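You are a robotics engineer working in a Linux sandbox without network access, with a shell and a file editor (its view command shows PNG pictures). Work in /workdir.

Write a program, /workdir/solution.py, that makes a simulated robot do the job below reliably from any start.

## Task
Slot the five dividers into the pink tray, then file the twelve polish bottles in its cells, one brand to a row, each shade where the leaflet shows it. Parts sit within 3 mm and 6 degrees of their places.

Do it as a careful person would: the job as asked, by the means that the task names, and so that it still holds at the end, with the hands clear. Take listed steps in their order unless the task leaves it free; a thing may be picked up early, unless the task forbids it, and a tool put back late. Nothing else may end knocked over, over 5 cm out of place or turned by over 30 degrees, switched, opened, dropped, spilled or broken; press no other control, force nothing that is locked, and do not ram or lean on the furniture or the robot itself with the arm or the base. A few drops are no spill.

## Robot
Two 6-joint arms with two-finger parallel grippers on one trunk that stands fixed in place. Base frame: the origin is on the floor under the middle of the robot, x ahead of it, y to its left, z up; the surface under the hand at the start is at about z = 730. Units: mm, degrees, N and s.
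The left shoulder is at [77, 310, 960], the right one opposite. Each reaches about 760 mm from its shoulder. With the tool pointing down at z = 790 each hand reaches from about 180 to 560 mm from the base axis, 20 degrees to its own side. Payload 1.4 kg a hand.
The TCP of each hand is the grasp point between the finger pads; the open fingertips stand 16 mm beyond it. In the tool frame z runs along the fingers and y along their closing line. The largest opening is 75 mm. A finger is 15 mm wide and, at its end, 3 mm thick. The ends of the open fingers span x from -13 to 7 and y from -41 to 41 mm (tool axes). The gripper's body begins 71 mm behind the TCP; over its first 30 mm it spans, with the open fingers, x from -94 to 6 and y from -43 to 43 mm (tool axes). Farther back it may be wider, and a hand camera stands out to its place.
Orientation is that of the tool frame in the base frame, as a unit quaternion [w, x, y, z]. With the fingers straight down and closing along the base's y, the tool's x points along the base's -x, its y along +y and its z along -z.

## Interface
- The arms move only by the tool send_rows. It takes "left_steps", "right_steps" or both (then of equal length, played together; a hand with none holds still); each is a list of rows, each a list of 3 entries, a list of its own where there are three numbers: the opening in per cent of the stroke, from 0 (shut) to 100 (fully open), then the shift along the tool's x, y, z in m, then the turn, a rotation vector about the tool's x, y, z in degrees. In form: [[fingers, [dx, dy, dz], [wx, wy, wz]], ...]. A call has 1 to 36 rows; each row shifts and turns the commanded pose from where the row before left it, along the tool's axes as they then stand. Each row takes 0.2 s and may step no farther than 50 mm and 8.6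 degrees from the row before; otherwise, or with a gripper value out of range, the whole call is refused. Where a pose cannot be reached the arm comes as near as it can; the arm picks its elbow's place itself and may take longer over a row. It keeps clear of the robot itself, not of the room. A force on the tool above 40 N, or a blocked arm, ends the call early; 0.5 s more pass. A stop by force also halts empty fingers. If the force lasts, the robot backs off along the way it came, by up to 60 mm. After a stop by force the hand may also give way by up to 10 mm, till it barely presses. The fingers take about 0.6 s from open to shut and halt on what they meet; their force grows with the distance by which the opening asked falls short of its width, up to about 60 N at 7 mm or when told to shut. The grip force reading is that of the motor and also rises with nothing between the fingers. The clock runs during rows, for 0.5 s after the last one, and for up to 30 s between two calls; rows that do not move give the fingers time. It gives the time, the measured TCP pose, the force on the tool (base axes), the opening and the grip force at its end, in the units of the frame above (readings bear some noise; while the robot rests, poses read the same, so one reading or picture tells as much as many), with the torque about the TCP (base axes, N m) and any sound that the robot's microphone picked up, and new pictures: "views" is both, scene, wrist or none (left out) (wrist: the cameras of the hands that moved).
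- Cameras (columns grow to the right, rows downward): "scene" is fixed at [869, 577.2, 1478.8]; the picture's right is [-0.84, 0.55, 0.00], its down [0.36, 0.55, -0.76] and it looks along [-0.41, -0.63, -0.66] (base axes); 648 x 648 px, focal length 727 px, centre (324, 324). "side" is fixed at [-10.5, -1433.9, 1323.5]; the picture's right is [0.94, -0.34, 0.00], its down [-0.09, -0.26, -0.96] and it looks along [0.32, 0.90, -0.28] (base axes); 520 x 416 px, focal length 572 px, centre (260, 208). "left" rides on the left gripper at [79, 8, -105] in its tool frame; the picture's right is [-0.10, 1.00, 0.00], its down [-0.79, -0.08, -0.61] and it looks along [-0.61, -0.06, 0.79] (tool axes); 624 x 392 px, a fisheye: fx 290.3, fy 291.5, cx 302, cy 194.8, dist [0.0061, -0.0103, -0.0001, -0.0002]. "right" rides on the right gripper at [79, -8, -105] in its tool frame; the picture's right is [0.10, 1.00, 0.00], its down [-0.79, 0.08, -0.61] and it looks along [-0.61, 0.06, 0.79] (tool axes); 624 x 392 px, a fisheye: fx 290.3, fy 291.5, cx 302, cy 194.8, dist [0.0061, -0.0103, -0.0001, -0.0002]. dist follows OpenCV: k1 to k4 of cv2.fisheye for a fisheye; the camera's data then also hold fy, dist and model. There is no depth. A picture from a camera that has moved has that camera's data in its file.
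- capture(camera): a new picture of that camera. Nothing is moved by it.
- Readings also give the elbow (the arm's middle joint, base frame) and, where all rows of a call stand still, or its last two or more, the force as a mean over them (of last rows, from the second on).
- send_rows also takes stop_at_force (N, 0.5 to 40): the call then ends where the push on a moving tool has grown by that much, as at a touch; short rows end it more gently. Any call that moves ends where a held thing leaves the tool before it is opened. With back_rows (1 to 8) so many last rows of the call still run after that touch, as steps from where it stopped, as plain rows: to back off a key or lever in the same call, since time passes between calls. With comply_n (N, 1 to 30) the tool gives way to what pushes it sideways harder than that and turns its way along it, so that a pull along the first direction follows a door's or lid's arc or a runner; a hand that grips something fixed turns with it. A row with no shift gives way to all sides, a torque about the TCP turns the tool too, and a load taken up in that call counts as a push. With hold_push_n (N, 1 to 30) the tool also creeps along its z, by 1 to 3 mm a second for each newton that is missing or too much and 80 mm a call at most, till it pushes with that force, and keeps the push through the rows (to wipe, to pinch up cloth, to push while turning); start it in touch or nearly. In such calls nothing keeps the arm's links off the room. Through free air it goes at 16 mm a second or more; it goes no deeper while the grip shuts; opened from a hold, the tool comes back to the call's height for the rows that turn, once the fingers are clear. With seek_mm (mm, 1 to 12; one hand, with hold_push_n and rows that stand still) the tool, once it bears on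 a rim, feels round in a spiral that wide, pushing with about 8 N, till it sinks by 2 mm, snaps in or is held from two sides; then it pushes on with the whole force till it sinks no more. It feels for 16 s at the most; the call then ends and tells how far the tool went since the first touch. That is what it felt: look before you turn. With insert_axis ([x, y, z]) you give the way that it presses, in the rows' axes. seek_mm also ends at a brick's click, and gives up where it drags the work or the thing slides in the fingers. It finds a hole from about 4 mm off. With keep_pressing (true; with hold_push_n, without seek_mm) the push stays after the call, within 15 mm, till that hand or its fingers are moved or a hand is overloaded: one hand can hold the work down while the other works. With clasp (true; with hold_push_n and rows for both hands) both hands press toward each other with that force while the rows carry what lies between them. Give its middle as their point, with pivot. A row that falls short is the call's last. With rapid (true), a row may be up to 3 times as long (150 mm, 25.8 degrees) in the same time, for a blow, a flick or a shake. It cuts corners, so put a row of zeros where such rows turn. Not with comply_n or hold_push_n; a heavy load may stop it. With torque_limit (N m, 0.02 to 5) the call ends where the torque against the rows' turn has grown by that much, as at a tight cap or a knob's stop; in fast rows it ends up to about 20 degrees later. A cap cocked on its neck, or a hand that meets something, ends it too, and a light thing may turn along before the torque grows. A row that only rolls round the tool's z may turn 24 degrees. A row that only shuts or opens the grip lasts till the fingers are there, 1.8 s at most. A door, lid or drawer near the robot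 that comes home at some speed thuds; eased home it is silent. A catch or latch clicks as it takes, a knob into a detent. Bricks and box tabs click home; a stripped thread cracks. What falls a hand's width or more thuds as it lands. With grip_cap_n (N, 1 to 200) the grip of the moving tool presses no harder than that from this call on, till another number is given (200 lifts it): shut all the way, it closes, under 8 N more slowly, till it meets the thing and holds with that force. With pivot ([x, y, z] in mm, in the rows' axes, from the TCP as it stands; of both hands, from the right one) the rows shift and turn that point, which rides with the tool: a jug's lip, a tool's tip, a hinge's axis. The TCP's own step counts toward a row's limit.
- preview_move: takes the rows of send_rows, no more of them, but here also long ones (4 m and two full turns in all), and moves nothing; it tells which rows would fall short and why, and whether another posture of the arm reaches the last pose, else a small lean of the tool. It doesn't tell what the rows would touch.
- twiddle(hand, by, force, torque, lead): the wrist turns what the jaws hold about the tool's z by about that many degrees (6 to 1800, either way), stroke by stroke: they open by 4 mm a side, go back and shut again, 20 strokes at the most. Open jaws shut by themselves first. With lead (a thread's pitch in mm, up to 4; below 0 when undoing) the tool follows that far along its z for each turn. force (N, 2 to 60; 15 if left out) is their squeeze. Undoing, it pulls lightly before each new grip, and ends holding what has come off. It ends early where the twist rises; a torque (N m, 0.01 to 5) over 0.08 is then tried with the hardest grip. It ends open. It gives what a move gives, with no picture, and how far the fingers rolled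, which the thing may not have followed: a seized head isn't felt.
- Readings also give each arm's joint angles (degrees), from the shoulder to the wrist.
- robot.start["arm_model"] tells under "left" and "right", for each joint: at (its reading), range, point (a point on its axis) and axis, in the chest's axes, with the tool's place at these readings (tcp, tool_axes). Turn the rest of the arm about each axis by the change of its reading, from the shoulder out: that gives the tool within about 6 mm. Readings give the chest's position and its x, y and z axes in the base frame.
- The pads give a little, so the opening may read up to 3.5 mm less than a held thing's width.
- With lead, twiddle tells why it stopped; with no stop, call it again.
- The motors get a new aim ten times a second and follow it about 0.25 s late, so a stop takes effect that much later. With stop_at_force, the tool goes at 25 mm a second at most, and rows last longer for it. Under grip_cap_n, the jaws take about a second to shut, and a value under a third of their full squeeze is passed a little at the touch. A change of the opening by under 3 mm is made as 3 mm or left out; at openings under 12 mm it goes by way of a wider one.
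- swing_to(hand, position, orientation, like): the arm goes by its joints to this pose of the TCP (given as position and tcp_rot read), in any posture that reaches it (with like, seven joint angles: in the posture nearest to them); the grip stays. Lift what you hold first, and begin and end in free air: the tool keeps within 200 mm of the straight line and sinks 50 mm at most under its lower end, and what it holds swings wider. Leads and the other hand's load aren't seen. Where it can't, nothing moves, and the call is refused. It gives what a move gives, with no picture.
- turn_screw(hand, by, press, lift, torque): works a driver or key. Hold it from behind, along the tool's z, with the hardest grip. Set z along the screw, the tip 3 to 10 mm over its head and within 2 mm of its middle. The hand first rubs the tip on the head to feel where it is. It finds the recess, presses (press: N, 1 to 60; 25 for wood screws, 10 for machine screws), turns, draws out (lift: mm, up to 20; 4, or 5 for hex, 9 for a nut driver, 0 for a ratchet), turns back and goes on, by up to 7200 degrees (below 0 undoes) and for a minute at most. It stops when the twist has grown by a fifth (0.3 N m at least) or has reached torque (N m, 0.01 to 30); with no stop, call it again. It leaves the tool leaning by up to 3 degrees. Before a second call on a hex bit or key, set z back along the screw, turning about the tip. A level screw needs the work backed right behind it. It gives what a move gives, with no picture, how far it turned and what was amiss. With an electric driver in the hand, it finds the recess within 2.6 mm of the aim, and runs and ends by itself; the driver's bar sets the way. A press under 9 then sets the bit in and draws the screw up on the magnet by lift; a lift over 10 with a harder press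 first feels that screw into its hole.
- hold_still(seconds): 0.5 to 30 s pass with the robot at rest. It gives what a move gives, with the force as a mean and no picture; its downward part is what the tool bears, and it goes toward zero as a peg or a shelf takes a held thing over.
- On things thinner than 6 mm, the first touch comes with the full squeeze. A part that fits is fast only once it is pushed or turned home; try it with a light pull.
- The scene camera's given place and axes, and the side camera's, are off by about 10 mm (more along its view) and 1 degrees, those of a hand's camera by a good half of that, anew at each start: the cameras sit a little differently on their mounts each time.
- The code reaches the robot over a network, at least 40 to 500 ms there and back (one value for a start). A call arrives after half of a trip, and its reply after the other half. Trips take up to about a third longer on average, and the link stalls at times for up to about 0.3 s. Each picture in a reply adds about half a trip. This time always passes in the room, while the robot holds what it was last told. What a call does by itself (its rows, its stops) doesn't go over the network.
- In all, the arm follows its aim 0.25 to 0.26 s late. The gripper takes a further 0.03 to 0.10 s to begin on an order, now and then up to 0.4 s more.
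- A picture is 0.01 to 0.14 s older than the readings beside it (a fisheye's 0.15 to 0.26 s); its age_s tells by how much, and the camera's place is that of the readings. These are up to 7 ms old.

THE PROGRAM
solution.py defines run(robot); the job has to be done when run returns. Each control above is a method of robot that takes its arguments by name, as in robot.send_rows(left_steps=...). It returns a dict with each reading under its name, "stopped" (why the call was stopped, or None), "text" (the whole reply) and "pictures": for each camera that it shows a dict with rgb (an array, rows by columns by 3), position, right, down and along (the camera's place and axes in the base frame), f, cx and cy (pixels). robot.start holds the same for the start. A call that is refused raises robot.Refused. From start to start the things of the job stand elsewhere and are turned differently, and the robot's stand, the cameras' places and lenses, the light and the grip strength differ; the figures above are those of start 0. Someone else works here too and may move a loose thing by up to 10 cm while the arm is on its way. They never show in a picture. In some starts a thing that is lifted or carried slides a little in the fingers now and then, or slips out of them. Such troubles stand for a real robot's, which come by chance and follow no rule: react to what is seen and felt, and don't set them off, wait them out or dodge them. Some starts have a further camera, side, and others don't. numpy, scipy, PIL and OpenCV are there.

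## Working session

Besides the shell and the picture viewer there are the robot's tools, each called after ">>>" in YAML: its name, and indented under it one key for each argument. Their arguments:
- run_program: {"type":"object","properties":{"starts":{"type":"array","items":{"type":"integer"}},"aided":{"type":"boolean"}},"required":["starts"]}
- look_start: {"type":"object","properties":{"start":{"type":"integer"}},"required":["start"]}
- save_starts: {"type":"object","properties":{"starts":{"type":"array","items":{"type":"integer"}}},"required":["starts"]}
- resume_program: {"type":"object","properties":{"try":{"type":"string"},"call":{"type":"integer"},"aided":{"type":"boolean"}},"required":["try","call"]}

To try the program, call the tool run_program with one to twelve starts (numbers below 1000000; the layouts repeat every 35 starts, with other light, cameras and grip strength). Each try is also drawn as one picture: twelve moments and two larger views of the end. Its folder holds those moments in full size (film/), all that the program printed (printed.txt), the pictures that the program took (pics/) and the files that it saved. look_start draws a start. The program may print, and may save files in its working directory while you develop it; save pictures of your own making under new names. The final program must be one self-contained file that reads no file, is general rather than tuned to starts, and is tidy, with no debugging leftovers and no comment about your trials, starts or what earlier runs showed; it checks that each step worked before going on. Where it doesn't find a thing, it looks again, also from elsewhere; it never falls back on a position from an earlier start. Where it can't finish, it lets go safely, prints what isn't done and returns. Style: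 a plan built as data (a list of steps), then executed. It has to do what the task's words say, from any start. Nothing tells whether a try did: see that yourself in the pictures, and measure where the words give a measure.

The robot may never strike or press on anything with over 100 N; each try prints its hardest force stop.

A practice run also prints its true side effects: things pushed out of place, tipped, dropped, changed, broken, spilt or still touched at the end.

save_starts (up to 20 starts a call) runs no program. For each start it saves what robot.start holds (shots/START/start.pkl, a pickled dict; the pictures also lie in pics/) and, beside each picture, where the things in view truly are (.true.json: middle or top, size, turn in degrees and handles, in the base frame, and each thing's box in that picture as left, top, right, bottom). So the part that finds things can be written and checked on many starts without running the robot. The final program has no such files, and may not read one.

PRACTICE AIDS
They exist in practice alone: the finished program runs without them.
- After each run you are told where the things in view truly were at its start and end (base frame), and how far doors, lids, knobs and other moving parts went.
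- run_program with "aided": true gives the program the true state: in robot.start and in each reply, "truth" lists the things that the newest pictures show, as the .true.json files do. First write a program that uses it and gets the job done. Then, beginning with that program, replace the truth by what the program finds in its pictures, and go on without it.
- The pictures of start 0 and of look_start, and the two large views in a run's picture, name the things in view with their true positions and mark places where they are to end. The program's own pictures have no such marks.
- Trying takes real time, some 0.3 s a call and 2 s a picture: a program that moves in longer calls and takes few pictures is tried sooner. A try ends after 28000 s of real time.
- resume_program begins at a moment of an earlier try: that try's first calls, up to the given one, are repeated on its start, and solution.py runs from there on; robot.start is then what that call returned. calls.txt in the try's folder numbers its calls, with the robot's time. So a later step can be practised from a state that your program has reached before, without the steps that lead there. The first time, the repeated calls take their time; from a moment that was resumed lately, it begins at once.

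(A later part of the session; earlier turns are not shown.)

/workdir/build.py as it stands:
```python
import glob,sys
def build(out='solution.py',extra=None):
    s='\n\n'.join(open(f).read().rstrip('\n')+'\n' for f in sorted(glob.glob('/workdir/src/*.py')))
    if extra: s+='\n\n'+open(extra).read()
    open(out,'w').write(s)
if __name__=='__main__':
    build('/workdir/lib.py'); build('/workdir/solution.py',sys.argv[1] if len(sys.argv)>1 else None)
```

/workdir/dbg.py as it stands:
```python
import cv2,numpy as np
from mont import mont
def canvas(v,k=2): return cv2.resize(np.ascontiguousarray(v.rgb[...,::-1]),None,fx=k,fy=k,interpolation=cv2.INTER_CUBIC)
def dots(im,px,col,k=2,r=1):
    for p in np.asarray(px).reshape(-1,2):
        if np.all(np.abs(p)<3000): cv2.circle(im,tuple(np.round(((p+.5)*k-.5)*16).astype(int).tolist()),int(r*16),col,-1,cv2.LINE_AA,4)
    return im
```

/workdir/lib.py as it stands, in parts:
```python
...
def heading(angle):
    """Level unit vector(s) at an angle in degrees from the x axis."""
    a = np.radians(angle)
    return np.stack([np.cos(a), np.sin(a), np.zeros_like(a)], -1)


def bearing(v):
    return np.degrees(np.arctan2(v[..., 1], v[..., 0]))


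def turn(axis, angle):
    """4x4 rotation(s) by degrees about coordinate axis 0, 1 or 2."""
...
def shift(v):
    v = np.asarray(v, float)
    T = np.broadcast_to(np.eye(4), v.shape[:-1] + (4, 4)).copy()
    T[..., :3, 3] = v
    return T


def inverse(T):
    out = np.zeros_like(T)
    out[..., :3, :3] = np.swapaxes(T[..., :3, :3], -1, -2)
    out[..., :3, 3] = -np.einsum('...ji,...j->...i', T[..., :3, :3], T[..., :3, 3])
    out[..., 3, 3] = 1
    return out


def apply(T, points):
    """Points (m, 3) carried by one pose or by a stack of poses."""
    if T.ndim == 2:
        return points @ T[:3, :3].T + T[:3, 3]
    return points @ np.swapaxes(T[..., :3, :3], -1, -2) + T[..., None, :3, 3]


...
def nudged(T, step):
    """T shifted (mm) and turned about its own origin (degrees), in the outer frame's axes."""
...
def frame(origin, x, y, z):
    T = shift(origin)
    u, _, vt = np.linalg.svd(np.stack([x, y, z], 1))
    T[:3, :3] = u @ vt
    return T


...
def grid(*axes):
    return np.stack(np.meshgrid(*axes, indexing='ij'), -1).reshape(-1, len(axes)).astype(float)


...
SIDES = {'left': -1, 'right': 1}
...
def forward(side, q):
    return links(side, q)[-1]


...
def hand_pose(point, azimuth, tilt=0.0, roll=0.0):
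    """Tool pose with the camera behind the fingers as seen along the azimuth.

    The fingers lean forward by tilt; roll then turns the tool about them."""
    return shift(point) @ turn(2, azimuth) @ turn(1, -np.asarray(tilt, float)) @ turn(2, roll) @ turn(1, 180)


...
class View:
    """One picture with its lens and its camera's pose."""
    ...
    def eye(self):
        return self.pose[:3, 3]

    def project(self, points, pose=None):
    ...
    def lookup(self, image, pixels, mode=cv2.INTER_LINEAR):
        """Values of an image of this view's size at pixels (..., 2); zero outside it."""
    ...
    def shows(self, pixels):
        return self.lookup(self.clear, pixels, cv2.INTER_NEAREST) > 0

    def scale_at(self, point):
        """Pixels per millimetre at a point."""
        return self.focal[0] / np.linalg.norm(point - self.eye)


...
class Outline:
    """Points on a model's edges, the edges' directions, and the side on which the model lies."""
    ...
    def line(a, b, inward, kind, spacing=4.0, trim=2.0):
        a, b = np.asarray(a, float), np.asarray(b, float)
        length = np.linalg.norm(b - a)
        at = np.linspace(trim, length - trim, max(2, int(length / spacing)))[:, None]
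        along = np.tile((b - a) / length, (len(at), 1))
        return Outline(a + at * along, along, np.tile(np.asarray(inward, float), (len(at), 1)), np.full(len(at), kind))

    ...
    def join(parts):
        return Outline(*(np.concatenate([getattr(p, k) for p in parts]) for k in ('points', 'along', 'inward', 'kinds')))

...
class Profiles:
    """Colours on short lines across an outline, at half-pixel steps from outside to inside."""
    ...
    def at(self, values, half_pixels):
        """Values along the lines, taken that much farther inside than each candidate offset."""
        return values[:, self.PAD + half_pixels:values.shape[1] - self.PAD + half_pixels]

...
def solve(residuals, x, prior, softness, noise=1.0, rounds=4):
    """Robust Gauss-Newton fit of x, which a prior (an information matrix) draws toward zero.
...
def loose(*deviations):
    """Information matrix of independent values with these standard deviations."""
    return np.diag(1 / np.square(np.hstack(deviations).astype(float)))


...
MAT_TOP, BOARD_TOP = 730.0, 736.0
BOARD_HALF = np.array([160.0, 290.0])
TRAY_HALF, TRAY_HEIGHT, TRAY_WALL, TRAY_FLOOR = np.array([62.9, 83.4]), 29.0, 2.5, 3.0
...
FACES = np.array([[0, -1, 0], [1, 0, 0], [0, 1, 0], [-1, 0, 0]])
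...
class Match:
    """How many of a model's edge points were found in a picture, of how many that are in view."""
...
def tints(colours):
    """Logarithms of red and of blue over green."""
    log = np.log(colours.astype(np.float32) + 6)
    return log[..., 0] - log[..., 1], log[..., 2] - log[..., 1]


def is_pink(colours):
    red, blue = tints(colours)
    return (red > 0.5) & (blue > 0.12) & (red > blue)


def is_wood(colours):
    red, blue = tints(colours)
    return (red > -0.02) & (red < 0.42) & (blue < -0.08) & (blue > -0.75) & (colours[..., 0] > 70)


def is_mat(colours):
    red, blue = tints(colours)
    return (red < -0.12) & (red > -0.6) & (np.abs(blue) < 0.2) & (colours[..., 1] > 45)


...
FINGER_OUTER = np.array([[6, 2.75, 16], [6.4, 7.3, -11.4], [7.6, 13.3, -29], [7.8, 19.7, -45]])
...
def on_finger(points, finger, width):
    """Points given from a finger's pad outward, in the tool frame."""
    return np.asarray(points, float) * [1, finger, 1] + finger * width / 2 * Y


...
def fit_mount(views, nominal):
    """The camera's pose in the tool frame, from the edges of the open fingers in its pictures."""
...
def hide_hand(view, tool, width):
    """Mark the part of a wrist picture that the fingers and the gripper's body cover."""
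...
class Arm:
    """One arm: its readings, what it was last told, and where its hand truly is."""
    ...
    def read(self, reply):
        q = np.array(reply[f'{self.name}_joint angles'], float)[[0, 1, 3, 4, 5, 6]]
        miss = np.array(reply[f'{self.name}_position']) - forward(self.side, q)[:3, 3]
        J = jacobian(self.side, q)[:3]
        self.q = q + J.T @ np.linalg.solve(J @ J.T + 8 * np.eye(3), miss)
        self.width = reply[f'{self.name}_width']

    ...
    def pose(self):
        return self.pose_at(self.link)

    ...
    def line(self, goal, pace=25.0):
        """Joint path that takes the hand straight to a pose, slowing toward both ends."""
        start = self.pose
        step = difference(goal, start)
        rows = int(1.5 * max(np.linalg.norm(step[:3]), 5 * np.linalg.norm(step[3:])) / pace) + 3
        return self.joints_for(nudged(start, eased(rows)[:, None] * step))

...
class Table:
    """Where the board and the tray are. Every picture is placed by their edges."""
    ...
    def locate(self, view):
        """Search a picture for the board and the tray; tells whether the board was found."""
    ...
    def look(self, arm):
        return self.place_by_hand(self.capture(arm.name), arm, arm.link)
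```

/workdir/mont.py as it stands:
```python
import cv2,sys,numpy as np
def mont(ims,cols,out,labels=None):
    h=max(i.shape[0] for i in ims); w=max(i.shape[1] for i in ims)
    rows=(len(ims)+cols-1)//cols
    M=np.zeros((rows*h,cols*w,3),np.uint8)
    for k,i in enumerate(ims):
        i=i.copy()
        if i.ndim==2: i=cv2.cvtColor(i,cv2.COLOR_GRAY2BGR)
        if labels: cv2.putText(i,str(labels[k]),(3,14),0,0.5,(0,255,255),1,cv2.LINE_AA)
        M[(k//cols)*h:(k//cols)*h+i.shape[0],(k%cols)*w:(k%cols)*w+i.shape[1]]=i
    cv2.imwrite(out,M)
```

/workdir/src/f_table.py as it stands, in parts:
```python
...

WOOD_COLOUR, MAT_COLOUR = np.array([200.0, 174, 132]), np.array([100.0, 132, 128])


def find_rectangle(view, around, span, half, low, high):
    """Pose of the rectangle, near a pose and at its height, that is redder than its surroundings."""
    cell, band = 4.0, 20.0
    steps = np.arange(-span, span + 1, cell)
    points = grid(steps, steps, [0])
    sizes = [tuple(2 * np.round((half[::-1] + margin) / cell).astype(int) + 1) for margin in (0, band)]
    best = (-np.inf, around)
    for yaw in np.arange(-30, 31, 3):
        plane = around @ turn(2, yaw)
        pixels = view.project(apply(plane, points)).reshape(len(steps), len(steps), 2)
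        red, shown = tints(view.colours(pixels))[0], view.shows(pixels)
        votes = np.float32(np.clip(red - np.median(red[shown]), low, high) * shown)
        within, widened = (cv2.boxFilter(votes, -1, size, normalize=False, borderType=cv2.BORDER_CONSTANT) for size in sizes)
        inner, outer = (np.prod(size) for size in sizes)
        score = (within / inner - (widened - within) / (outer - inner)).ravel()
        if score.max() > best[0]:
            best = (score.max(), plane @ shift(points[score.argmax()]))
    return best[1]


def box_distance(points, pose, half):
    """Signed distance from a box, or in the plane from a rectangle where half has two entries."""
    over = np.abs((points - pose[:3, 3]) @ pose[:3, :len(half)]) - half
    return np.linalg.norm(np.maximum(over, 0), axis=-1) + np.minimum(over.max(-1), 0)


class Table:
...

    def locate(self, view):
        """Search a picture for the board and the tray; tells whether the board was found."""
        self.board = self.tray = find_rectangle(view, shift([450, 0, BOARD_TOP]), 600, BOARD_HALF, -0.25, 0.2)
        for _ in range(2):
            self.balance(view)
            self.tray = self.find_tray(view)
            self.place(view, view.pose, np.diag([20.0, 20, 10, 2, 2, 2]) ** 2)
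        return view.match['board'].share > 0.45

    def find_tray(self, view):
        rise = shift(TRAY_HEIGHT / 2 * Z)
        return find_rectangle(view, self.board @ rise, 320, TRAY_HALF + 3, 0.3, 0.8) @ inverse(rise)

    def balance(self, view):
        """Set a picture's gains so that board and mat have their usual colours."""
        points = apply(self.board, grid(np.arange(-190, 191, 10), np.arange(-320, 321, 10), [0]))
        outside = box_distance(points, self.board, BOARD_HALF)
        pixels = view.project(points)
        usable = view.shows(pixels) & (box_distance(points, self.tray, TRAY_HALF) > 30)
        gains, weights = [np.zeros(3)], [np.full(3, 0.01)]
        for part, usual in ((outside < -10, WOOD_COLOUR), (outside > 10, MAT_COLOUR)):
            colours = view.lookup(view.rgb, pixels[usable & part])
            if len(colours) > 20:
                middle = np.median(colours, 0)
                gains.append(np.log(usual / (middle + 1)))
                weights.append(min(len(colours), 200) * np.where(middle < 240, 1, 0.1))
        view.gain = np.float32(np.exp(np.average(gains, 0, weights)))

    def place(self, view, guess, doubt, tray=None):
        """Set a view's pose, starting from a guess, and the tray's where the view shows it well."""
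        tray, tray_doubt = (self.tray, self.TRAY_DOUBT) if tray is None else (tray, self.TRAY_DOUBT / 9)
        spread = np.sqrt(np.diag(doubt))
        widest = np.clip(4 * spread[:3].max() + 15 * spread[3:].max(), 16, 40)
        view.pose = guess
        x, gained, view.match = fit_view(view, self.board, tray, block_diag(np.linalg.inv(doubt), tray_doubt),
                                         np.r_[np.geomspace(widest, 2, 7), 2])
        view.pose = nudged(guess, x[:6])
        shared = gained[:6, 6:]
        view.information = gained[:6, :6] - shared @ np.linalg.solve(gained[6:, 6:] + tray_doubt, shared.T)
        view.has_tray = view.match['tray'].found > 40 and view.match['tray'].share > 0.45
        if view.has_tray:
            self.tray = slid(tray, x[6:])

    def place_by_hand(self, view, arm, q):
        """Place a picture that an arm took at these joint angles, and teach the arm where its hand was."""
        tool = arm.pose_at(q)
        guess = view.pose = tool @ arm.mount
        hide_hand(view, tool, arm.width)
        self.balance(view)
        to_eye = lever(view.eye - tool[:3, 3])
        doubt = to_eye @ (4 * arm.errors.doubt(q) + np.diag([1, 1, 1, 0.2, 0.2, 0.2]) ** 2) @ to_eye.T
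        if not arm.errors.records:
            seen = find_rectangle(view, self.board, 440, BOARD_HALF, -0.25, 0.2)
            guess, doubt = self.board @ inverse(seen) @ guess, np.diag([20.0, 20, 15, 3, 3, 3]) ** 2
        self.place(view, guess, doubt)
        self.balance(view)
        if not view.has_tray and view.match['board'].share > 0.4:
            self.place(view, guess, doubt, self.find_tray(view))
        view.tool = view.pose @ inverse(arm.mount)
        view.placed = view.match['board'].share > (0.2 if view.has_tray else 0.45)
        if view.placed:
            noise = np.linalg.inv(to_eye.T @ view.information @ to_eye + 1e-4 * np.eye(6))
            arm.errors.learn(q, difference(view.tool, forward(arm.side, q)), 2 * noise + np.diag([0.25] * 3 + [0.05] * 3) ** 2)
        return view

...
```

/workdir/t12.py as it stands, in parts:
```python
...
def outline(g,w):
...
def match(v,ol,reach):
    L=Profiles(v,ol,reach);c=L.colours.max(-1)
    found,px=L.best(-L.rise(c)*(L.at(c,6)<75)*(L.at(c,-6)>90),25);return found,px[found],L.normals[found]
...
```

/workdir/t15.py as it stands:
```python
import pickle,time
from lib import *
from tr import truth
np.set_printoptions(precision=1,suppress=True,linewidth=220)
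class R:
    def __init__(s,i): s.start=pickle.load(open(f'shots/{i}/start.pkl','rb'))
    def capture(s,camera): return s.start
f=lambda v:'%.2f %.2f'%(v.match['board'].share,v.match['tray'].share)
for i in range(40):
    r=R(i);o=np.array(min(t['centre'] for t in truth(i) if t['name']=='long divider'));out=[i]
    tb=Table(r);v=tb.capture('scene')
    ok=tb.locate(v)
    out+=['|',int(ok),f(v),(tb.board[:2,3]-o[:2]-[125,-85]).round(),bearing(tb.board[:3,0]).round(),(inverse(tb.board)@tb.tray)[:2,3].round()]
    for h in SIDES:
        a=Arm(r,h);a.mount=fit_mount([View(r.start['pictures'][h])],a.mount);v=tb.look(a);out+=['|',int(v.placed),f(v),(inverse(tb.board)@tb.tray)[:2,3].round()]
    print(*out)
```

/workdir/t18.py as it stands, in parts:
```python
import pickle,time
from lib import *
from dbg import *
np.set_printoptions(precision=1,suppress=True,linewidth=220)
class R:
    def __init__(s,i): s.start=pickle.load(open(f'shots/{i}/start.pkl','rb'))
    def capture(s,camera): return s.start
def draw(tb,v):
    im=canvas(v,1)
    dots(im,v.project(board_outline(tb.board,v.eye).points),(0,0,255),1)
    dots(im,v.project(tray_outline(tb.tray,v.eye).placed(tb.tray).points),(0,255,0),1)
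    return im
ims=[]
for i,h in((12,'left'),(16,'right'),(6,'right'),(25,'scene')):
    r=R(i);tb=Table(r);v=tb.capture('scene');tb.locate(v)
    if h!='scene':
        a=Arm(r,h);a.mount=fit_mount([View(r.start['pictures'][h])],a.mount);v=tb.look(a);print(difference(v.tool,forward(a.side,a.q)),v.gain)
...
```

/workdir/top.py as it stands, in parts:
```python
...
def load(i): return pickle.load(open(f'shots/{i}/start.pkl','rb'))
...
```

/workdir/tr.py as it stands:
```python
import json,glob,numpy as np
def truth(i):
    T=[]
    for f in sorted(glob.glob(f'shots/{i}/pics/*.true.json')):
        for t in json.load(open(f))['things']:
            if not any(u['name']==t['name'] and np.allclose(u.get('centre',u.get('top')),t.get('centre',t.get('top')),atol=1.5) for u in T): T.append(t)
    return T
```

View /workdir/v/a.png

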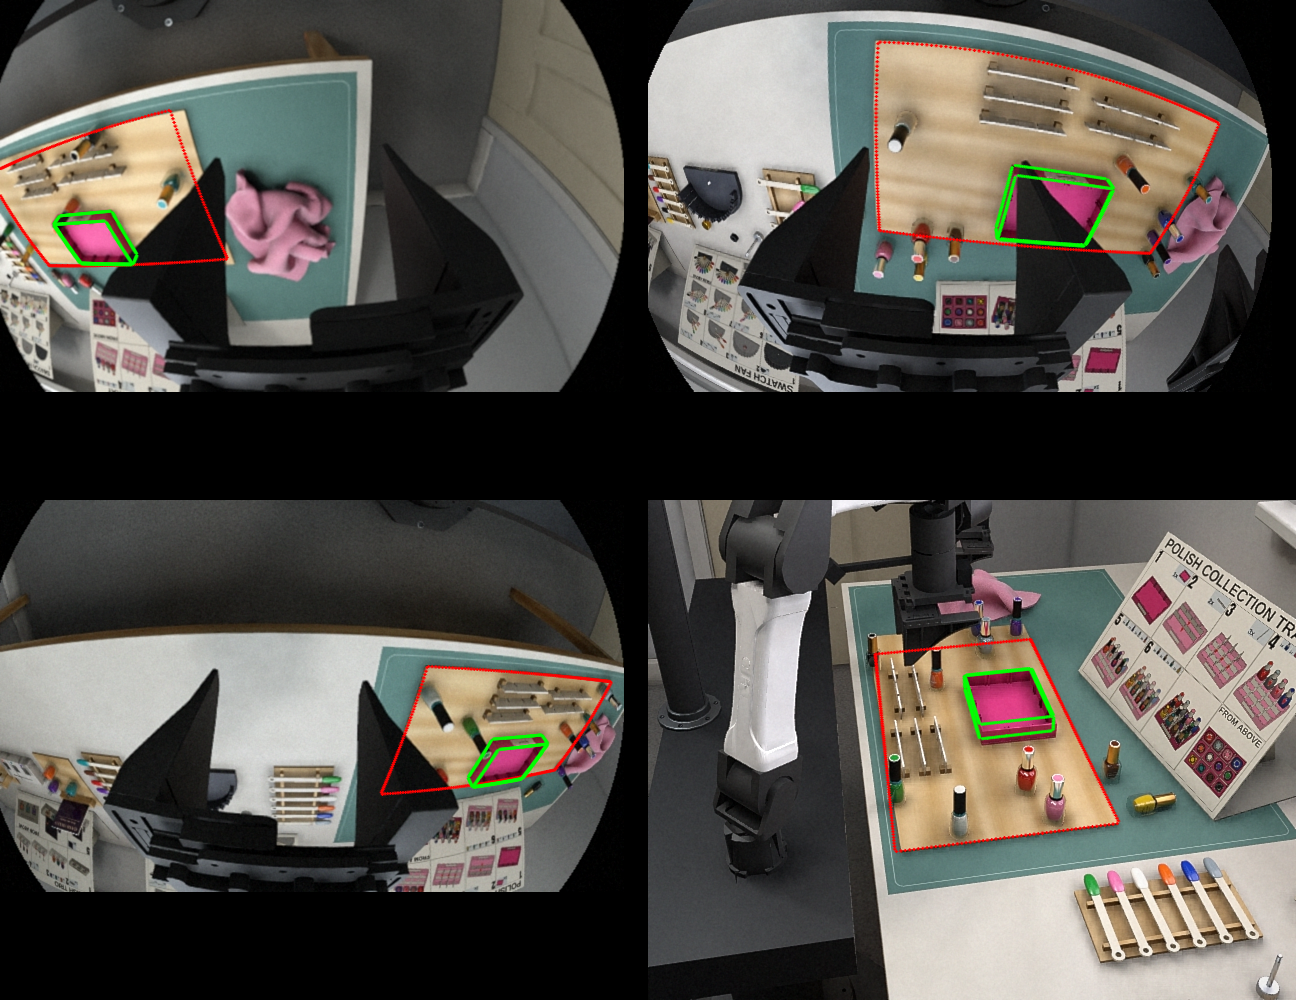

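```bash
cd /workdir && cat > t19.py <<'E'
exec(open('t18.py').read().split('ims=[]')[0])
import lib
m0=lib.match_board_edges
ims=[]
def m(view,outline,reach):
    f,p,n=m0(view,outline,reach)
    if DBG:
        print(round(reach,1),[int((outline.kinds[f]==k).sum()) for k in('board','tray','rim')],view.gain,view.eye)
        im=canvas(view,1);dots(im,view.project(outline.points),(255,0,0),1);dots(im,p,(0,255,255),1);ims.append(im)
    return f,p,n
lib.match_board_edges=m
for i,h in((16,'right'),):
    DBG=0
    r=R(i);tb=Table(r);v=tb.capture('scene');tb.locate(v)
    a=Arm(r,h);a.mount=fit_mount([View(r.start['pictures'][h])],a.mount);DBG=1;v=tb.look(a)
mont([ims[i] for i in(0,1,2,4)],2,'v/a.png')
E
python3 t19.py
```

```text
40.0 [22, 103, 0] [0.8 1.  1.1] [ 174.4 -178.3 1108.1]
24.3 [12, 100, 0] [0.8 1.  1.1] [ 186.8 -142.2 1098.5]
14.7 [8, 103, 0] [0.8 1.  1.1] [ 188.4 -137.2 1096.4]
8.9 [12, 99, 0] [0.8 1.  1.1] [ 189.8 -132.2 1099.9]
5.4 [11, 101, 0] [0.8 1.  1.1] [ 189.6 -127.2 1103.7]
3.3 [11, 99, 106] [0.8 1.  1.1] [ 195.8 -124.7 1109.2]
2.0 [10, 97, 94] [0.8 1.  1.1] [ 195.7 -118.6 1111.2]
2.0 [13, 101, 96] [0.8 1.  1.1] [ 195.6 -119.7 1111.8]
```

View /workdir/v/a.png

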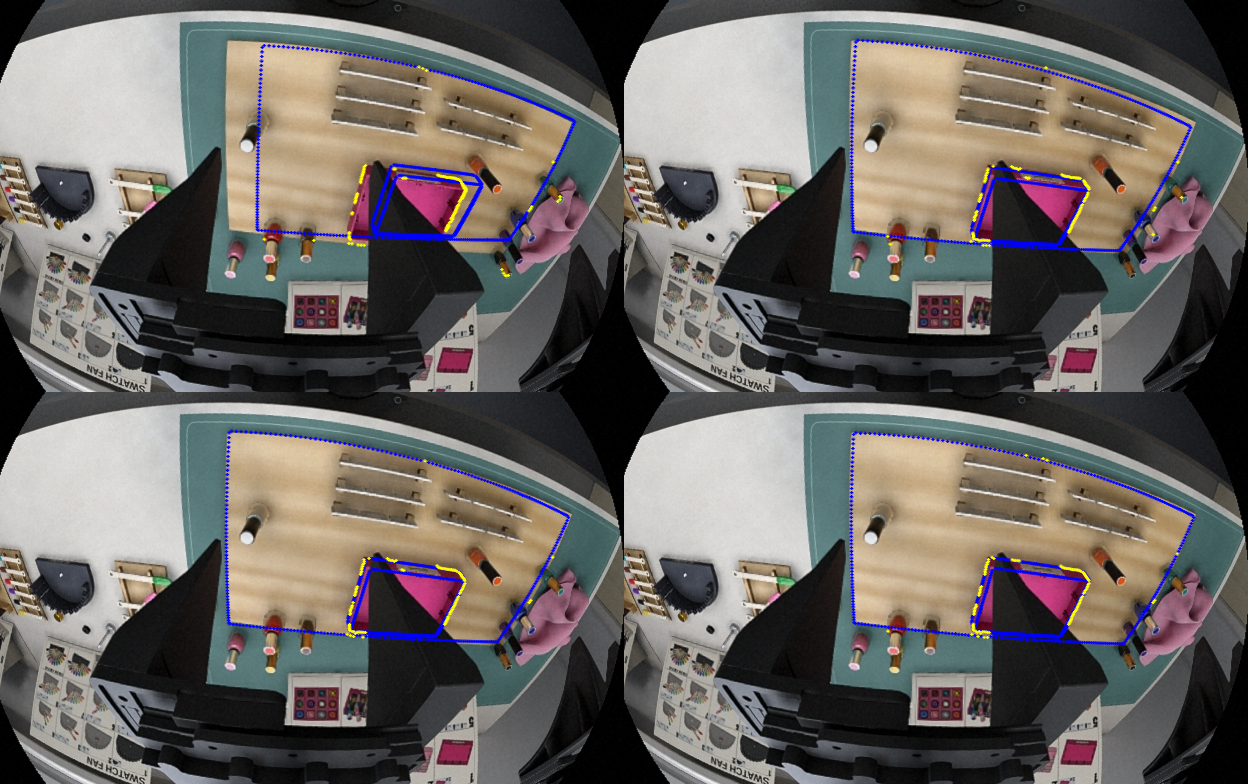

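```bash
cd /workdir && python3 - <<'E'
s=open('src/f_table.py').read()
a=s.index('def find_rectangle');b=s.index('def box_distance')
s=s[:a]+'''def find_rectangle(view, votes, around, span, half):
    """Pose of the rectangle, near a pose and at its height, whose pixels have more votes than its surroundings."""
    cell, band = 4.0, 20.0
    steps = np.arange(-span, span + 1, cell)
    points = grid(steps, steps, [0])
    sizes = [tuple(2 * np.round((half[::-1] + margin) / cell).astype(int) + 1) for margin in (0, band)]
    inner, outer = (np.prod(size) for size in sizes)
    votes = np.float32(votes * view.clear)
    best = (-np.inf, around)
    for yaw in np.arange(-30, 31, 3):
        plane = around @ turn(2, yaw)
        flat = view.lookup(votes, view.project(apply(plane, points))).reshape(len(steps), -1)
        within, widened = (cv2.boxFilter(flat, -1, size, normalize=False, borderType=cv2.BORDER_CONSTANT) for size in sizes)
        score = (within / inner - (widened - within) / (outer - inner)).ravel()
        if score.max() > best[0]:
            best = (score.max(), plane @ shift(points[score.argmax()]))
    return best[1]


'''+s[b:]
a=s.index('    def locate');b=s.index('    def place(self')
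s=s[:a]+'''    def locate(self, view):
        """Search a picture for the board and the tray; tells whether the board was found."""
        red = tints(view.rgb)[0]
        self.board = find_rectangle(view, np.clip(red - np.median(red), -0.25, 0.15), TABLE_MIDDLE, 600, BOARD_HALF)
        self.tray = self.board
        self.balance(view)
        self.board = self.find_board(view)
        self.tray = self.find_tray(view)
        self.place(view, view.pose, np.diag([20.0, 20, 10, 2, 2, 2]) ** 2, self.tray)
        return view.match['board'].share > 0.6

    def find_board(self, view):
        colours = view.rgb * view.gain
        return find_rectangle(view, 1.0 * is_wood(colours) - is_mat(colours), self.board, 440, BOARD_HALF)

    def find_tray(self, view):
        rise = shift(TRAY_HEIGHT / 2 * Z)
        return find_rectangle(view, is_pink(view.rgb * view.gain), self.board @ rise, 320, TRAY_HALF + 3) @ inverse(rise)

    def balance(self, view):
        """Set a picture's gains so that board and mat have their usual colours."""
        points = apply(self.board, grid(np.arange(-190, 191, 10), np.arange(-320, 321, 10), [0]))
        outside = box_distance(points, self.board, BOARD_HALF)
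        pixels = view.project(points)
        usable = view.shows(pixels) & (box_distance(points, self.tray, TRAY_HALF) > 30)
        colours = view.lookup(view.rgb, pixels)
        red = tints(colours)[0]
        wood = usable & (outside < -10)
        if wood.sum() < 20:
            return
        mat = usable & (outside > 10) & (red < np.median(red[wood]) - 0.25)
        gains, weights = [], []
        for part, usual in ((wood, WOOD_COLOUR), (mat, MAT_COLOUR)):
            if part.sum() >= 20:
                middle = np.median(colours[part], 0)
                gains.append(np.log(usual / (middle + 1)))
                weights.append(min(part.sum(), 200) * np.where(middle < 240, 1, 0.1))
        view.gain = np.float32(np.exp(np.average(gains, 0, weights)))

'''+s[b:]
s=s.replace('''            seen = find_rectangle(view, self.board, 440, BOARD_HALF, -0.25, 0.2)
            guess, doubt = self.board @ inverse(seen) @ guess, np.diag([20.0, 20, 15, 3, 3, 3]) ** 2
''','''            guess = self.board @ inverse(self.find_board(view)) @ guess
            doubt = np.diag([20.0, 20, 15, 3, 3, 3]) ** 2
''')
s=s.replace("WOOD_COLOUR, MAT_COLOUR =","TABLE_MIDDLE = shift([450, 0, BOARD_TOP])\nWOOD_COLOUR, MAT_COLOUR =")
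open('src/f_table.py','w').write(s)
E
python3 build.py; time python3 t15.py | awk '{ if ($3==0 || $0 ~ /\| 0 / || $0 ~ / 0\.[0-5][0-9] 0\./) print }'
```

```text
24 | 1 0.85 0.93 [-3.  1.] 0.0 [61. -0.] | 1 0.73 0.80 [60.  0.] | 1 0.55 0.75 [60.  0.]
real	0m24.947s
user	0m31.657s
sys	0m0.610s
```

```bash
cd /workdir
cat >> src/d_hand.py <<'E'


def finger_balls():
    """Balls (x, y, z, radius) that fill a finger, from its pad outward."""
    balls = []
    for z in (14, 8, 1, -7, -16, -26, -37, -48):
        radius = max(2.0, np.interp(-z, -FINGER_OUTER[:, 2], FINGER_OUTER[:, 1]) / 2)
        front, back = 6.5 - radius, np.interp(-z, [-16, 30, 55], [-6, -50, -94]) + 1.4 * radius
        balls += [[x, radius, z, radius] for x in np.linspace(front, back, int((front - back) / max(8, 2 * radius)) + 2)]
    return np.array(balls + [[x, 12, -62, 13] for x in (-5, -25)])


FINGER_BALLS = finger_balls()
BODY_BALLS = np.array([[x, y, -70, 16] for x in np.linspace(-80, -6, 5) for y in (-29, -10, 10, 29)]
                      + [[-44, 0, z, 31] for z in (-100, -130)]
                      + [[x, 0, -118, 11] for x in (0, 20, 40, 60)], float)
LINK_BALLS = {2: np.array([[x, 0, 60, 38] for x in np.linspace(45, 245, 5)]),
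              4: np.array([[x, 0, 0, 35] for x in (0, 32, 64)], float)}


def carried(T, balls):
    """Balls (m, 4) moved by a stack of poses."""
    centres = apply(T, balls[:, :3])
    return np.concatenate([centres, np.broadcast_to(balls[:, 3:], centres.shape[:-1] + (1,))], -1)


def hand_balls(side, width):
    fingers = [np.c_[on_finger(FINGER_BALLS[:, :3], finger, width), FINGER_BALLS[:, 3]] for finger in (-1, 1)]
    return np.vstack(fingers + [BODY_BALLS, [[85, -9 * side, -113, 20]]])
E
cat > src/g_solids.py <<'E'
# ------------------------------------------------------------------ solids


@dataclass
class Solid:
    """A box whose upright edges are rounded; with the full radius it is a cylinder."""
    pose: np.ndarray
    half: np.ndarray
    radius: float = 0.0

    @staticmethod
    def upright(half, bottom, top, radius=0.0, at=(0, 0)):
        return Solid(shift([*at, (bottom + top) / 2]), np.array([*half, (top - bottom) / 2]), radius)

    def placed(self, T):
        return Solid(T @ self.pose, self.half, self.radius)

    def distance(self, points):
        over = np.abs((points - self.pose[:3, 3]) @ self.pose[:3, :3]) - self.half
        a, b, high = over[..., 0] + self.radius, over[..., 1] + self.radius, over[..., 2]
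        wide = np.hypot(np.maximum(a, 0), np.maximum(b, 0)) + np.minimum(np.maximum(a, b), 0) - self.radius
        return np.hypot(np.maximum(wide, 0), np.maximum(high, 0)) + np.minimum(np.maximum(wide, high), 0)

    def balls(self):
        """Balls along the box's long directions that nearly fill it."""
        radius = max(self.half.min(), 4.0)
        spans = np.maximum(self.half - 0.75 * radius, 0) * (self.half > 1.2 * radius)
        centres = grid(*(np.linspace(-s, s, int(np.ceil(s / radius)) + 1) for s in spans))
        return carried(self.pose, np.c_[centres, np.full(len(centres), radius)])


def clearance(balls, solids, enough=60.0):
    """For each set of balls (n, m, 4), its least distance from the solids."""
    least = np.full(balls.shape[0], enough)
    low, high = (balls[..., :3] - balls[..., 3:]).min((0, 1)), (balls[..., :3] + balls[..., 3:]).max((0, 1))
    for solid in solids:
        centre, span = solid.pose[:3, 3], np.abs(solid.pose[:3, :3]) @ solid.half + enough
        if np.all((centre + span > low) & (centre - span < high)):
            least = np.minimum(least, (solid.distance(balls[..., :3]) - balls[..., 3]).min(1))
    return least


def tray_solids(tray):
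    walls = [Solid.upright(np.where(out[:2], TRAY_WALL / 2, TRAY_HALF), 0, TRAY_HEIGHT, 0, out[:2] * (TRAY_HALF - TRAY_WALL / 2))
             for out in FACES]
    return [wall.placed(tray) for wall in walls]
E
cat > t20.py <<'E'
# top-down mosaic of tray floor and rim from close views to measure ribs
import pickle
from lib import *
from dbg import *
P=pickle.load(open('poses.pkl','rb'));print(type(P),list(P.keys()));k=list(P)[0];print(type(P[k]),len(P[k]),str(P[k][:1] if isinstance(P[k],list) else list(P[k].items())[:1])[:600])
E
python3 build.py; python3 t20.py; grep -n "poses.pkl" t1*.py | head
```

```text
<class 'dict'> [101, 102, 105, 110, 111, 124]
<class 'list'> 36 [{'h': 'left', 'P': array([[ 1.31829128e-01,  7.68148457e-01,  6.26553294e-01,
         1.85865389e+02],
       [ 9.90641942e-01, -7.95505309e-02, -1.10906520e-01,
         4.14400974e+02],
       [-3.53500252e-02,  6.35310681e-01, -7.71447156e-01,
         1.11294493e+03],
       [ 0.00000000e+00,  0.00000000e+00,  0.00000000e+00,
         1.00000000e+00]]), 'read': array([[ 9.88389190e-02,  7.93432560e-01,  6.00579421e-01,
         1.99900000e+02],
       [ 9.95102840e-01, -7.94737460e-02, -5.87729616e-02,
         4.10000000e+02],
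       [ 1.09791493e-03,  6.03447344e-01, -7.97402093e-01,
 
```

```bash
cd /workdir && cat > ld.py <<'E'
import pickle
from lib import *
class R:
    def __init__(s,start): s.start=start
def session(s):
    """views of a runs/008 log placed with the library, in the truth frame"""
    D=pickle.load(open(f'runs/008_start{s}/log.pkl','rb'));P=pickle.load(open('poses.pkl','rb'))[s]
    o=np.array(min(t['centre'] for t in D['truth'] if t['name']=='long divider'))
    tb=Table(None);tb.board=shift([o[0]+125,o[1]-85,BOARD_TOP]);tb.tray=tb.board@shift([60,0,0]);V=[]
    mounts={}
    for h in SIDES:
        E=[e for e in D['log'] if e['h']==h and e['r'][h+'_width']>74][:6]
        q=np.array(E[0]['r'][h+'_joint angles'])[[0,1,3,4,5,6]]
        mounts[h]=fit_mount([View(e['r']['pictures'][h]) for e in E],inverse(forward(SIDES[h],q))@View(E[0]['r']['pictures'][h]).pose)
    for e,p in zip(D['log'],P):
        h=e['h'];v=View(e['r']['pictures'][h]);v.pose=p['P'];v.tool=v.pose@inverse(mounts[h]);hide_hand(v,v.tool,e['r'][h+'_width']);tb.balance(v);v.tag=e['tag'];v.h=h;V.append(v)
    return tb,V,D['truth']
E
cat > t20.py <<'E'
from ld import *
from dbg import *
out=[]
for z in(TRAY_HEIGHT-4,):
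    acc=0;W=0
    for s in(101,102,105,110,111,124):
        tb,V,T=session(s)
        xs,ys=np.arange(-70,70,.2),np.arange(-90,90,.2)
        for v in V:
            if v.tag!='tray':continue
            px=v.project(apply(tb.tray,grid(xs,ys,[z]))).reshape(len(xs),len(ys),2)
            w=v.shows(px)[...,None]*v.scale_at(tb.tray[:3,3])**4;acc=acc+w*v.colours(px);W=W+w
    im=np.clip(acc/W*1.1,0,255).astype(np.uint8)[...,::-1].copy()
    for x in(-20.5,20.5): cv2.line(im,(0,int((x+70)*5)),(25,int((x+70)*5)),(0,0,0));cv2.line(im,(875,int((x+70)*5)),(900,int((x+70)*5)),(0,0,0))
    for y in(-41,0,41): cv2.line(im,(int((y+90)*5),0),(int((y+90)*5),25),(0,0,0));cv2.line(im,(int((y+90)*5),675),(int((y+90)*5),700),(0,0,0))
    out.append(im)
acc=0;W=0
for s in(101,102,105,110,111,124):
    tb,V,T=session(s)
    xs,ys=np.arange(-135,-78,.2),np.arange(-5,175,.2)
    for v in V:
        if v.tag not in('div',):continue
        px=v.project(apply(tb.board,grid(xs,ys,[26]))).reshape(len(xs),len(ys),2)
        w=v.shows(px)[...,None]*v.scale_at(apply(tb.board,np.array([-100,85,26.])))**6+1e-9;acc=acc+w*v.colours(px);W=W+w
im=np.clip(acc/W,0,255).astype(np.uint8)[...,::-1].copy()
for y in(-80,-41,0,41,80): cv2.line(im,(int((y+90)*5),130),(int((y+90)*5),160),(0,0,0))
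cv2.imwrite('v/a.png',np.vstack(out+[im]))
p=im[45:55,:,0].mean(0)
for c in(-41,0,41):
    i=int((c+90)*5);seg=p[i-25:i+26];d=np.maximum(np.median(seg)-seg-5,0);print(c,c+(d*np.arange(-25,26)).sum()/d.sum()/5,(d>d.max()/2).sum()/5)
E
python3 t20.py
```

```text
-41 -40.49310004928536 2.8
0 0.09563140890574522 3.4
41 40.92621668597914 3.6
```

View /workdir/v/a.png

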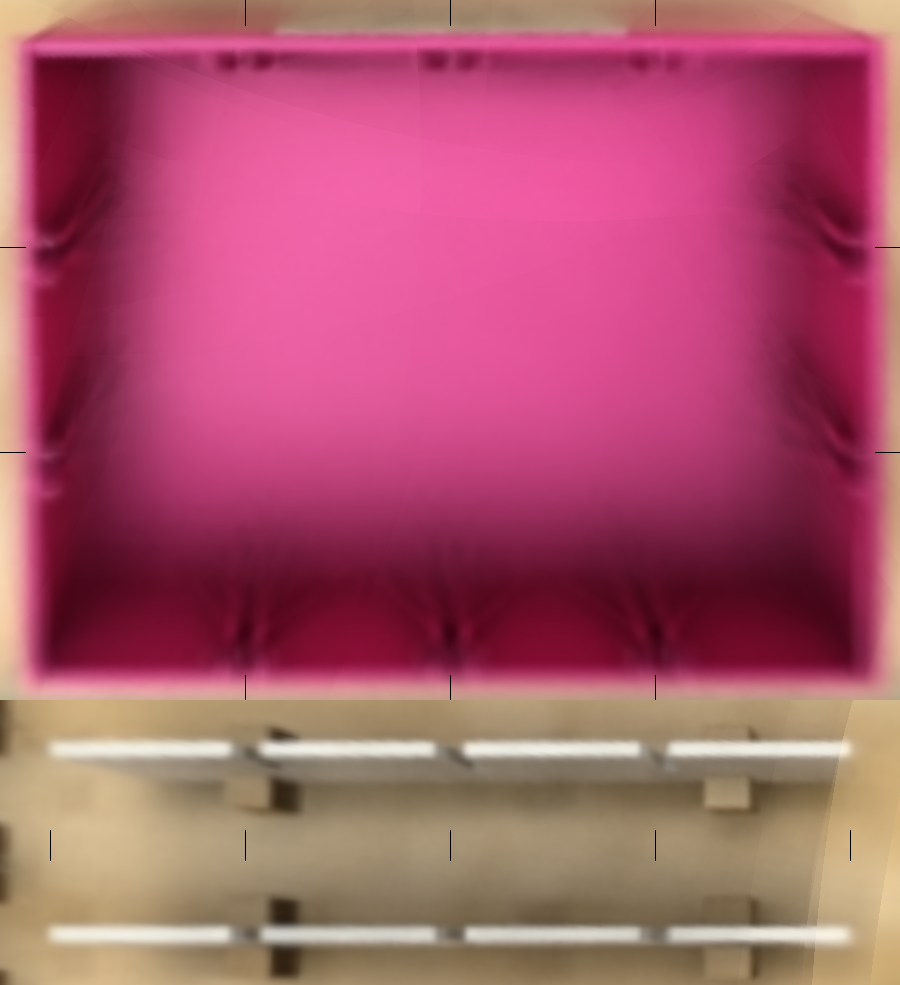

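```bash
cd /workdir && cat > src/h_things.py <<'E'
# ------------------------------------------------------------------ things

STANDING = (6, 6, 0.05, 0.02, 0.02, 6)


@dataclass(eq=False)
class Thing:
    """A divider or a bottle. Its frame has its origin under its middle and z up through it."""
    name: str
    shape: object
    pose: np.ndarray = None
    place: np.ndarray = None

    @property
    def solids(self):
        return [solid.placed(self.pose) for solid in self.shape.solids]


def refine(shape, pose, views, deviations, reaches):
    """Fit a shape's pose to its edges in the views; deviations tell how far it may be off in its own frame.

    Returns the pose and how well it matches."""
    x = np.zeros(6)
    for reach in reaches:
        guess = pose @ nudged(np.eye(4), x)
        matches = [(view, *shape.match_edges(view, guess, reach * view.scale_at(guess[:3, 3]))) for view in views]

        def residuals(x):
            moved = pose @ nudged(np.eye(4), x)
            return np.concatenate([((view.project(apply(moved, points)) - pixels) * normals).sum(1)
                                   for view, points, pixels, normals, _ in matches])

        x, _, left = solve(residuals, x, loose(deviations), max(0.5, reach / 3), noise=max(1.0, reach / 2), rounds=3)
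    return pose @ nudged(np.eye(4), x), Match((np.abs(left) < 1.2).sum(), sum(match[-1] for match in matches))
E
cat > src/i_divider.py <<'E'
# ---------------------------------------------------------------- dividers

PITCH = 41.0


class Divider:
    """A white plate that stands on its edge, its length along its x."""
    HEIGHT, THICKNESS, NOTCH = 26.0, 2.0, 6.0
    turns, width, opening, squeeze = (0, 180), THICKNESS, 14.0, 200

    def __init__(self, length, notches=()):
        self.length = length
        self.solids = [Solid.upright((length / 2, self.THICKNESS / 2), 0, self.HEIGHT)]
        ends = np.sort(np.r_[-length / 2, length / 2, [x + side * self.NOTCH / 2 for x in notches for side in (-1, 1)]])
        top = ends[:, None] * X + self.HEIGHT * Z
        self.outline = Outline.join([Outline.line(a, b, Y, 'ridge', 2.5) for a, b in zip(top[::2], top[1::2])]
                                    + [Outline.line(p - 0.4 * Y, p + 0.4 * Y, (-1) ** k * X, 'end', 0.25, 0.1)
                                       for k, p in enumerate(top)])

    def grips(self):
        """Tool poses on the top edge from which the hand's camera sees the near end, and their costs."""
        from_end, azimuth, tilt = grid([58, 50, 42, 34], [0, 180], np.arange(-20, 46, 5)).T
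        pads = (from_end - self.length / 2)[:, None] * heading(azimuth) + (self.HEIGHT - 7) * Z
        return hand_pose(pads, azimuth, tilt) @ shift(-9 * Z), (58 - from_end) / 8 + np.abs(tilt - 5) / 15

    def match_edges(self, view, pose, reach):
        lines = Profiles(view, self.outline.placed(pose), max(reach, 2))
        white = lines.colours.min(-1)
        nearest = max(view.scale_at(point) for point in apply(pose, self.outline.points[::8]))
        half = int(np.clip(round(0.9 * self.THICKNESS * nearest), 2, 6))
        rising = lines.at(white, 2 - half) - lines.at(white, -2 - half)
        falling = lines.at(white, half - 2) - lines.at(white, half + 2)
        ridge = np.sqrt(np.maximum(rising, 0) * np.maximum(falling, 0))
        pale = lines.at(white > 0.75 * lines.colours.max(-1), 0)
        score = np.where((self.outline.kinds == 'ridge')[:, None], ridge * pale, lines.rise(white))
        found, pixels = lines.best(score, 12)
        return self.outline.points[found], pixels[found], lines.normals[found], view.shows(lines.pixels).sum()


LONG, SHORT = Divider(160.0, (-PITCH, 0, PITCH)), Divider(119.0)


def find_dividers(views, board, shapes):
    """Poses of standing dividers of these shapes, from the white ridges that the views agree on."""
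    steps = np.arange(-330.0, 331)
    plane = board @ shift(Divider.HEIGHT * Z)
    points = grid(steps, steps, [0])
    total, weight = np.zeros((2, len(steps), len(steps)), np.float32)
    for view in views:
        ridges = cv2.morphologyEx((view.rgb * view.gain).min(-1), cv2.MORPH_TOPHAT, np.ones((7, 7), np.uint8))
        pixels = view.project(apply(plane, points)).reshape(len(steps), -1, 2)
        total += view.shows(pixels) * np.minimum(view.lookup(ridges, pixels), 50)
        weight += view.shows(pixels)
    evidence = total / (weight + 0.3) * (box_distance(points, np.eye(4), BOARD_HALF) < -3).reshape(weight.shape)
    found = []
    for shape in shapes:
        best, length = (15, None), int(shape.length)
        for yaw in np.arange(0, 180, 2.0):
            rotation = cv2.getRotationMatrix2D((330, 330), -yaw, 1)
            turned = cv2.blur(cv2.warpAffine(evidence, rotation, evidence.shape), (2, 1))
            on, longer = (cv2.blur(turned, (1, n)) for n in (length, length + 30))
            beyond = (longer * (length + 30) - on * length) / 30
            score = on - beyond / 2 - np.maximum(np.roll(on, 7, 1), np.roll(on, -7, 1))
            if score.max() > best[0]:
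                best = (score.max(), plane @ turn(2, yaw) @ shift(points[score.argmax()] - shape.HEIGHT * Z))
        found.append(best[1])
        if best[1] is not None:
            evidence.ravel()[box_distance(apply(plane, points), best[1], np.array([length / 2, 0])) < 6] = 0
    return found
E
python3 build.py
cat > t21.py <<'E'
from ld import *
import time
np.set_printoptions(precision=1,suppress=True,linewidth=220)
for s in(101,102,105,110,111,124):
    tb,V,T=session(s);t=time.time()
    shapes=[LONG]*2+[SHORT]*3
    F=find_dividers([v for v in V if v.tag in('survey',)],tb.board,shapes);out=[s,round(time.time()-t,1)]
    for sh,p in zip(shapes,F):
        if p is None: out.append(None);continue
        p2,m=refine(sh,p,[v for v in V if v.tag=='div'] or V[:4],STANDING,(5,3,2,1.5))
        a=inverse(tb.board)@p;b=inverse(tb.board)@p2
        out+=['\n  ',np.r_[a[:2,3],bearing(a[:3,0])],np.r_[b[:2,3],bearing(b[:3,0])],round(m.share,2)]
    print(*out)
E
python3 t21.py
```

```text
101 2.5 
   [-125.   86.   90.] [-125.2   84.8   90. ] 0.89 
   [-88.  86.  90.] [-88.1  84.9  90. ] 0.92 
   [-106.  -84.   90.] [-105.3  -85.7   90. ] 0.9 
   [-139.  -84.   90.] [-138.3  -84.9   89.9] 0.91 
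   [-72. -85.  90.] [-72.2 -84.8  90. ] 0.9
102 2.6 
   [-89.  86.  90.] [-88.1  84.8  90. ] 0.94 
   [-125.   86.   90.] [-125.2   84.9   90. ] 0.92 
   [-138.  -84.   90.] [-138.3  -85.    89.9] 0.88 
   [-106.  -85.   90.] [-105.3  -85.    89.9] 0.88 
   [-72. -85.  90.] [-72.3 -85.   90. ] 0.87
105 2.3 
   [-89.  85.  90.] [-88.1  85.   90.1] 0.94 
   [-125.   86.   90.] [-125.2   84.8   90. ] 0.92 
   [-106.  -85.   90.] [-105.1  -84.3   89.9] 0.91 
   [-138.  -84.   90.] [-138.2  -84.6   90. ] 0.91 
   [-73. -84.  90.] [-72.2 -84.1  89.9] 0.91
110 1.7 
   [-88.  85.  90.] [-88.1  84.7  90.1] 0.93 
   [-126.   86.   90.] [-125.2   84.6   90. ] 0.94 
   [-105.  -85.   90.] [-105.2  -85.    89.9] 0.89 
   [-138.  -84.   90.] [-138.2  -85.4   89.9] 0.88 
   [-72. -84.  90.] [-72.2 -85.   90. ] 0.89
111 1.8 
   [-88.  86.  90.] [-88.2  85.   90.1] 0.9 
   [-125.   86.   90.] [-125.2   84.9   90. ] 0.9 
   [-106.  -84.   90.] [-105.3  -84.8   90. ] 0.9 
   [-139.  -84.   90.] [-138.3  -84.6   90. ] 0.9 
   [-73. -85.  90.] [-72.3 -84.8  89.9] 0.9
124 2.3 
   [-89.  85.  90.] [-88.2  84.7  90. ] 0.89 
   [-126.   86.   90.] [-125.2   84.8   90. ] 0.94 
   [-106.  -84.   90.] [-105.3  -84.7   89.9] 0.9 
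   [-139.  -84.   90.] [-138.3  -84.7   90. ] 0.9 
   [-72. -85.  90.] [-72.3 -84.6  90. ] 0.9
```

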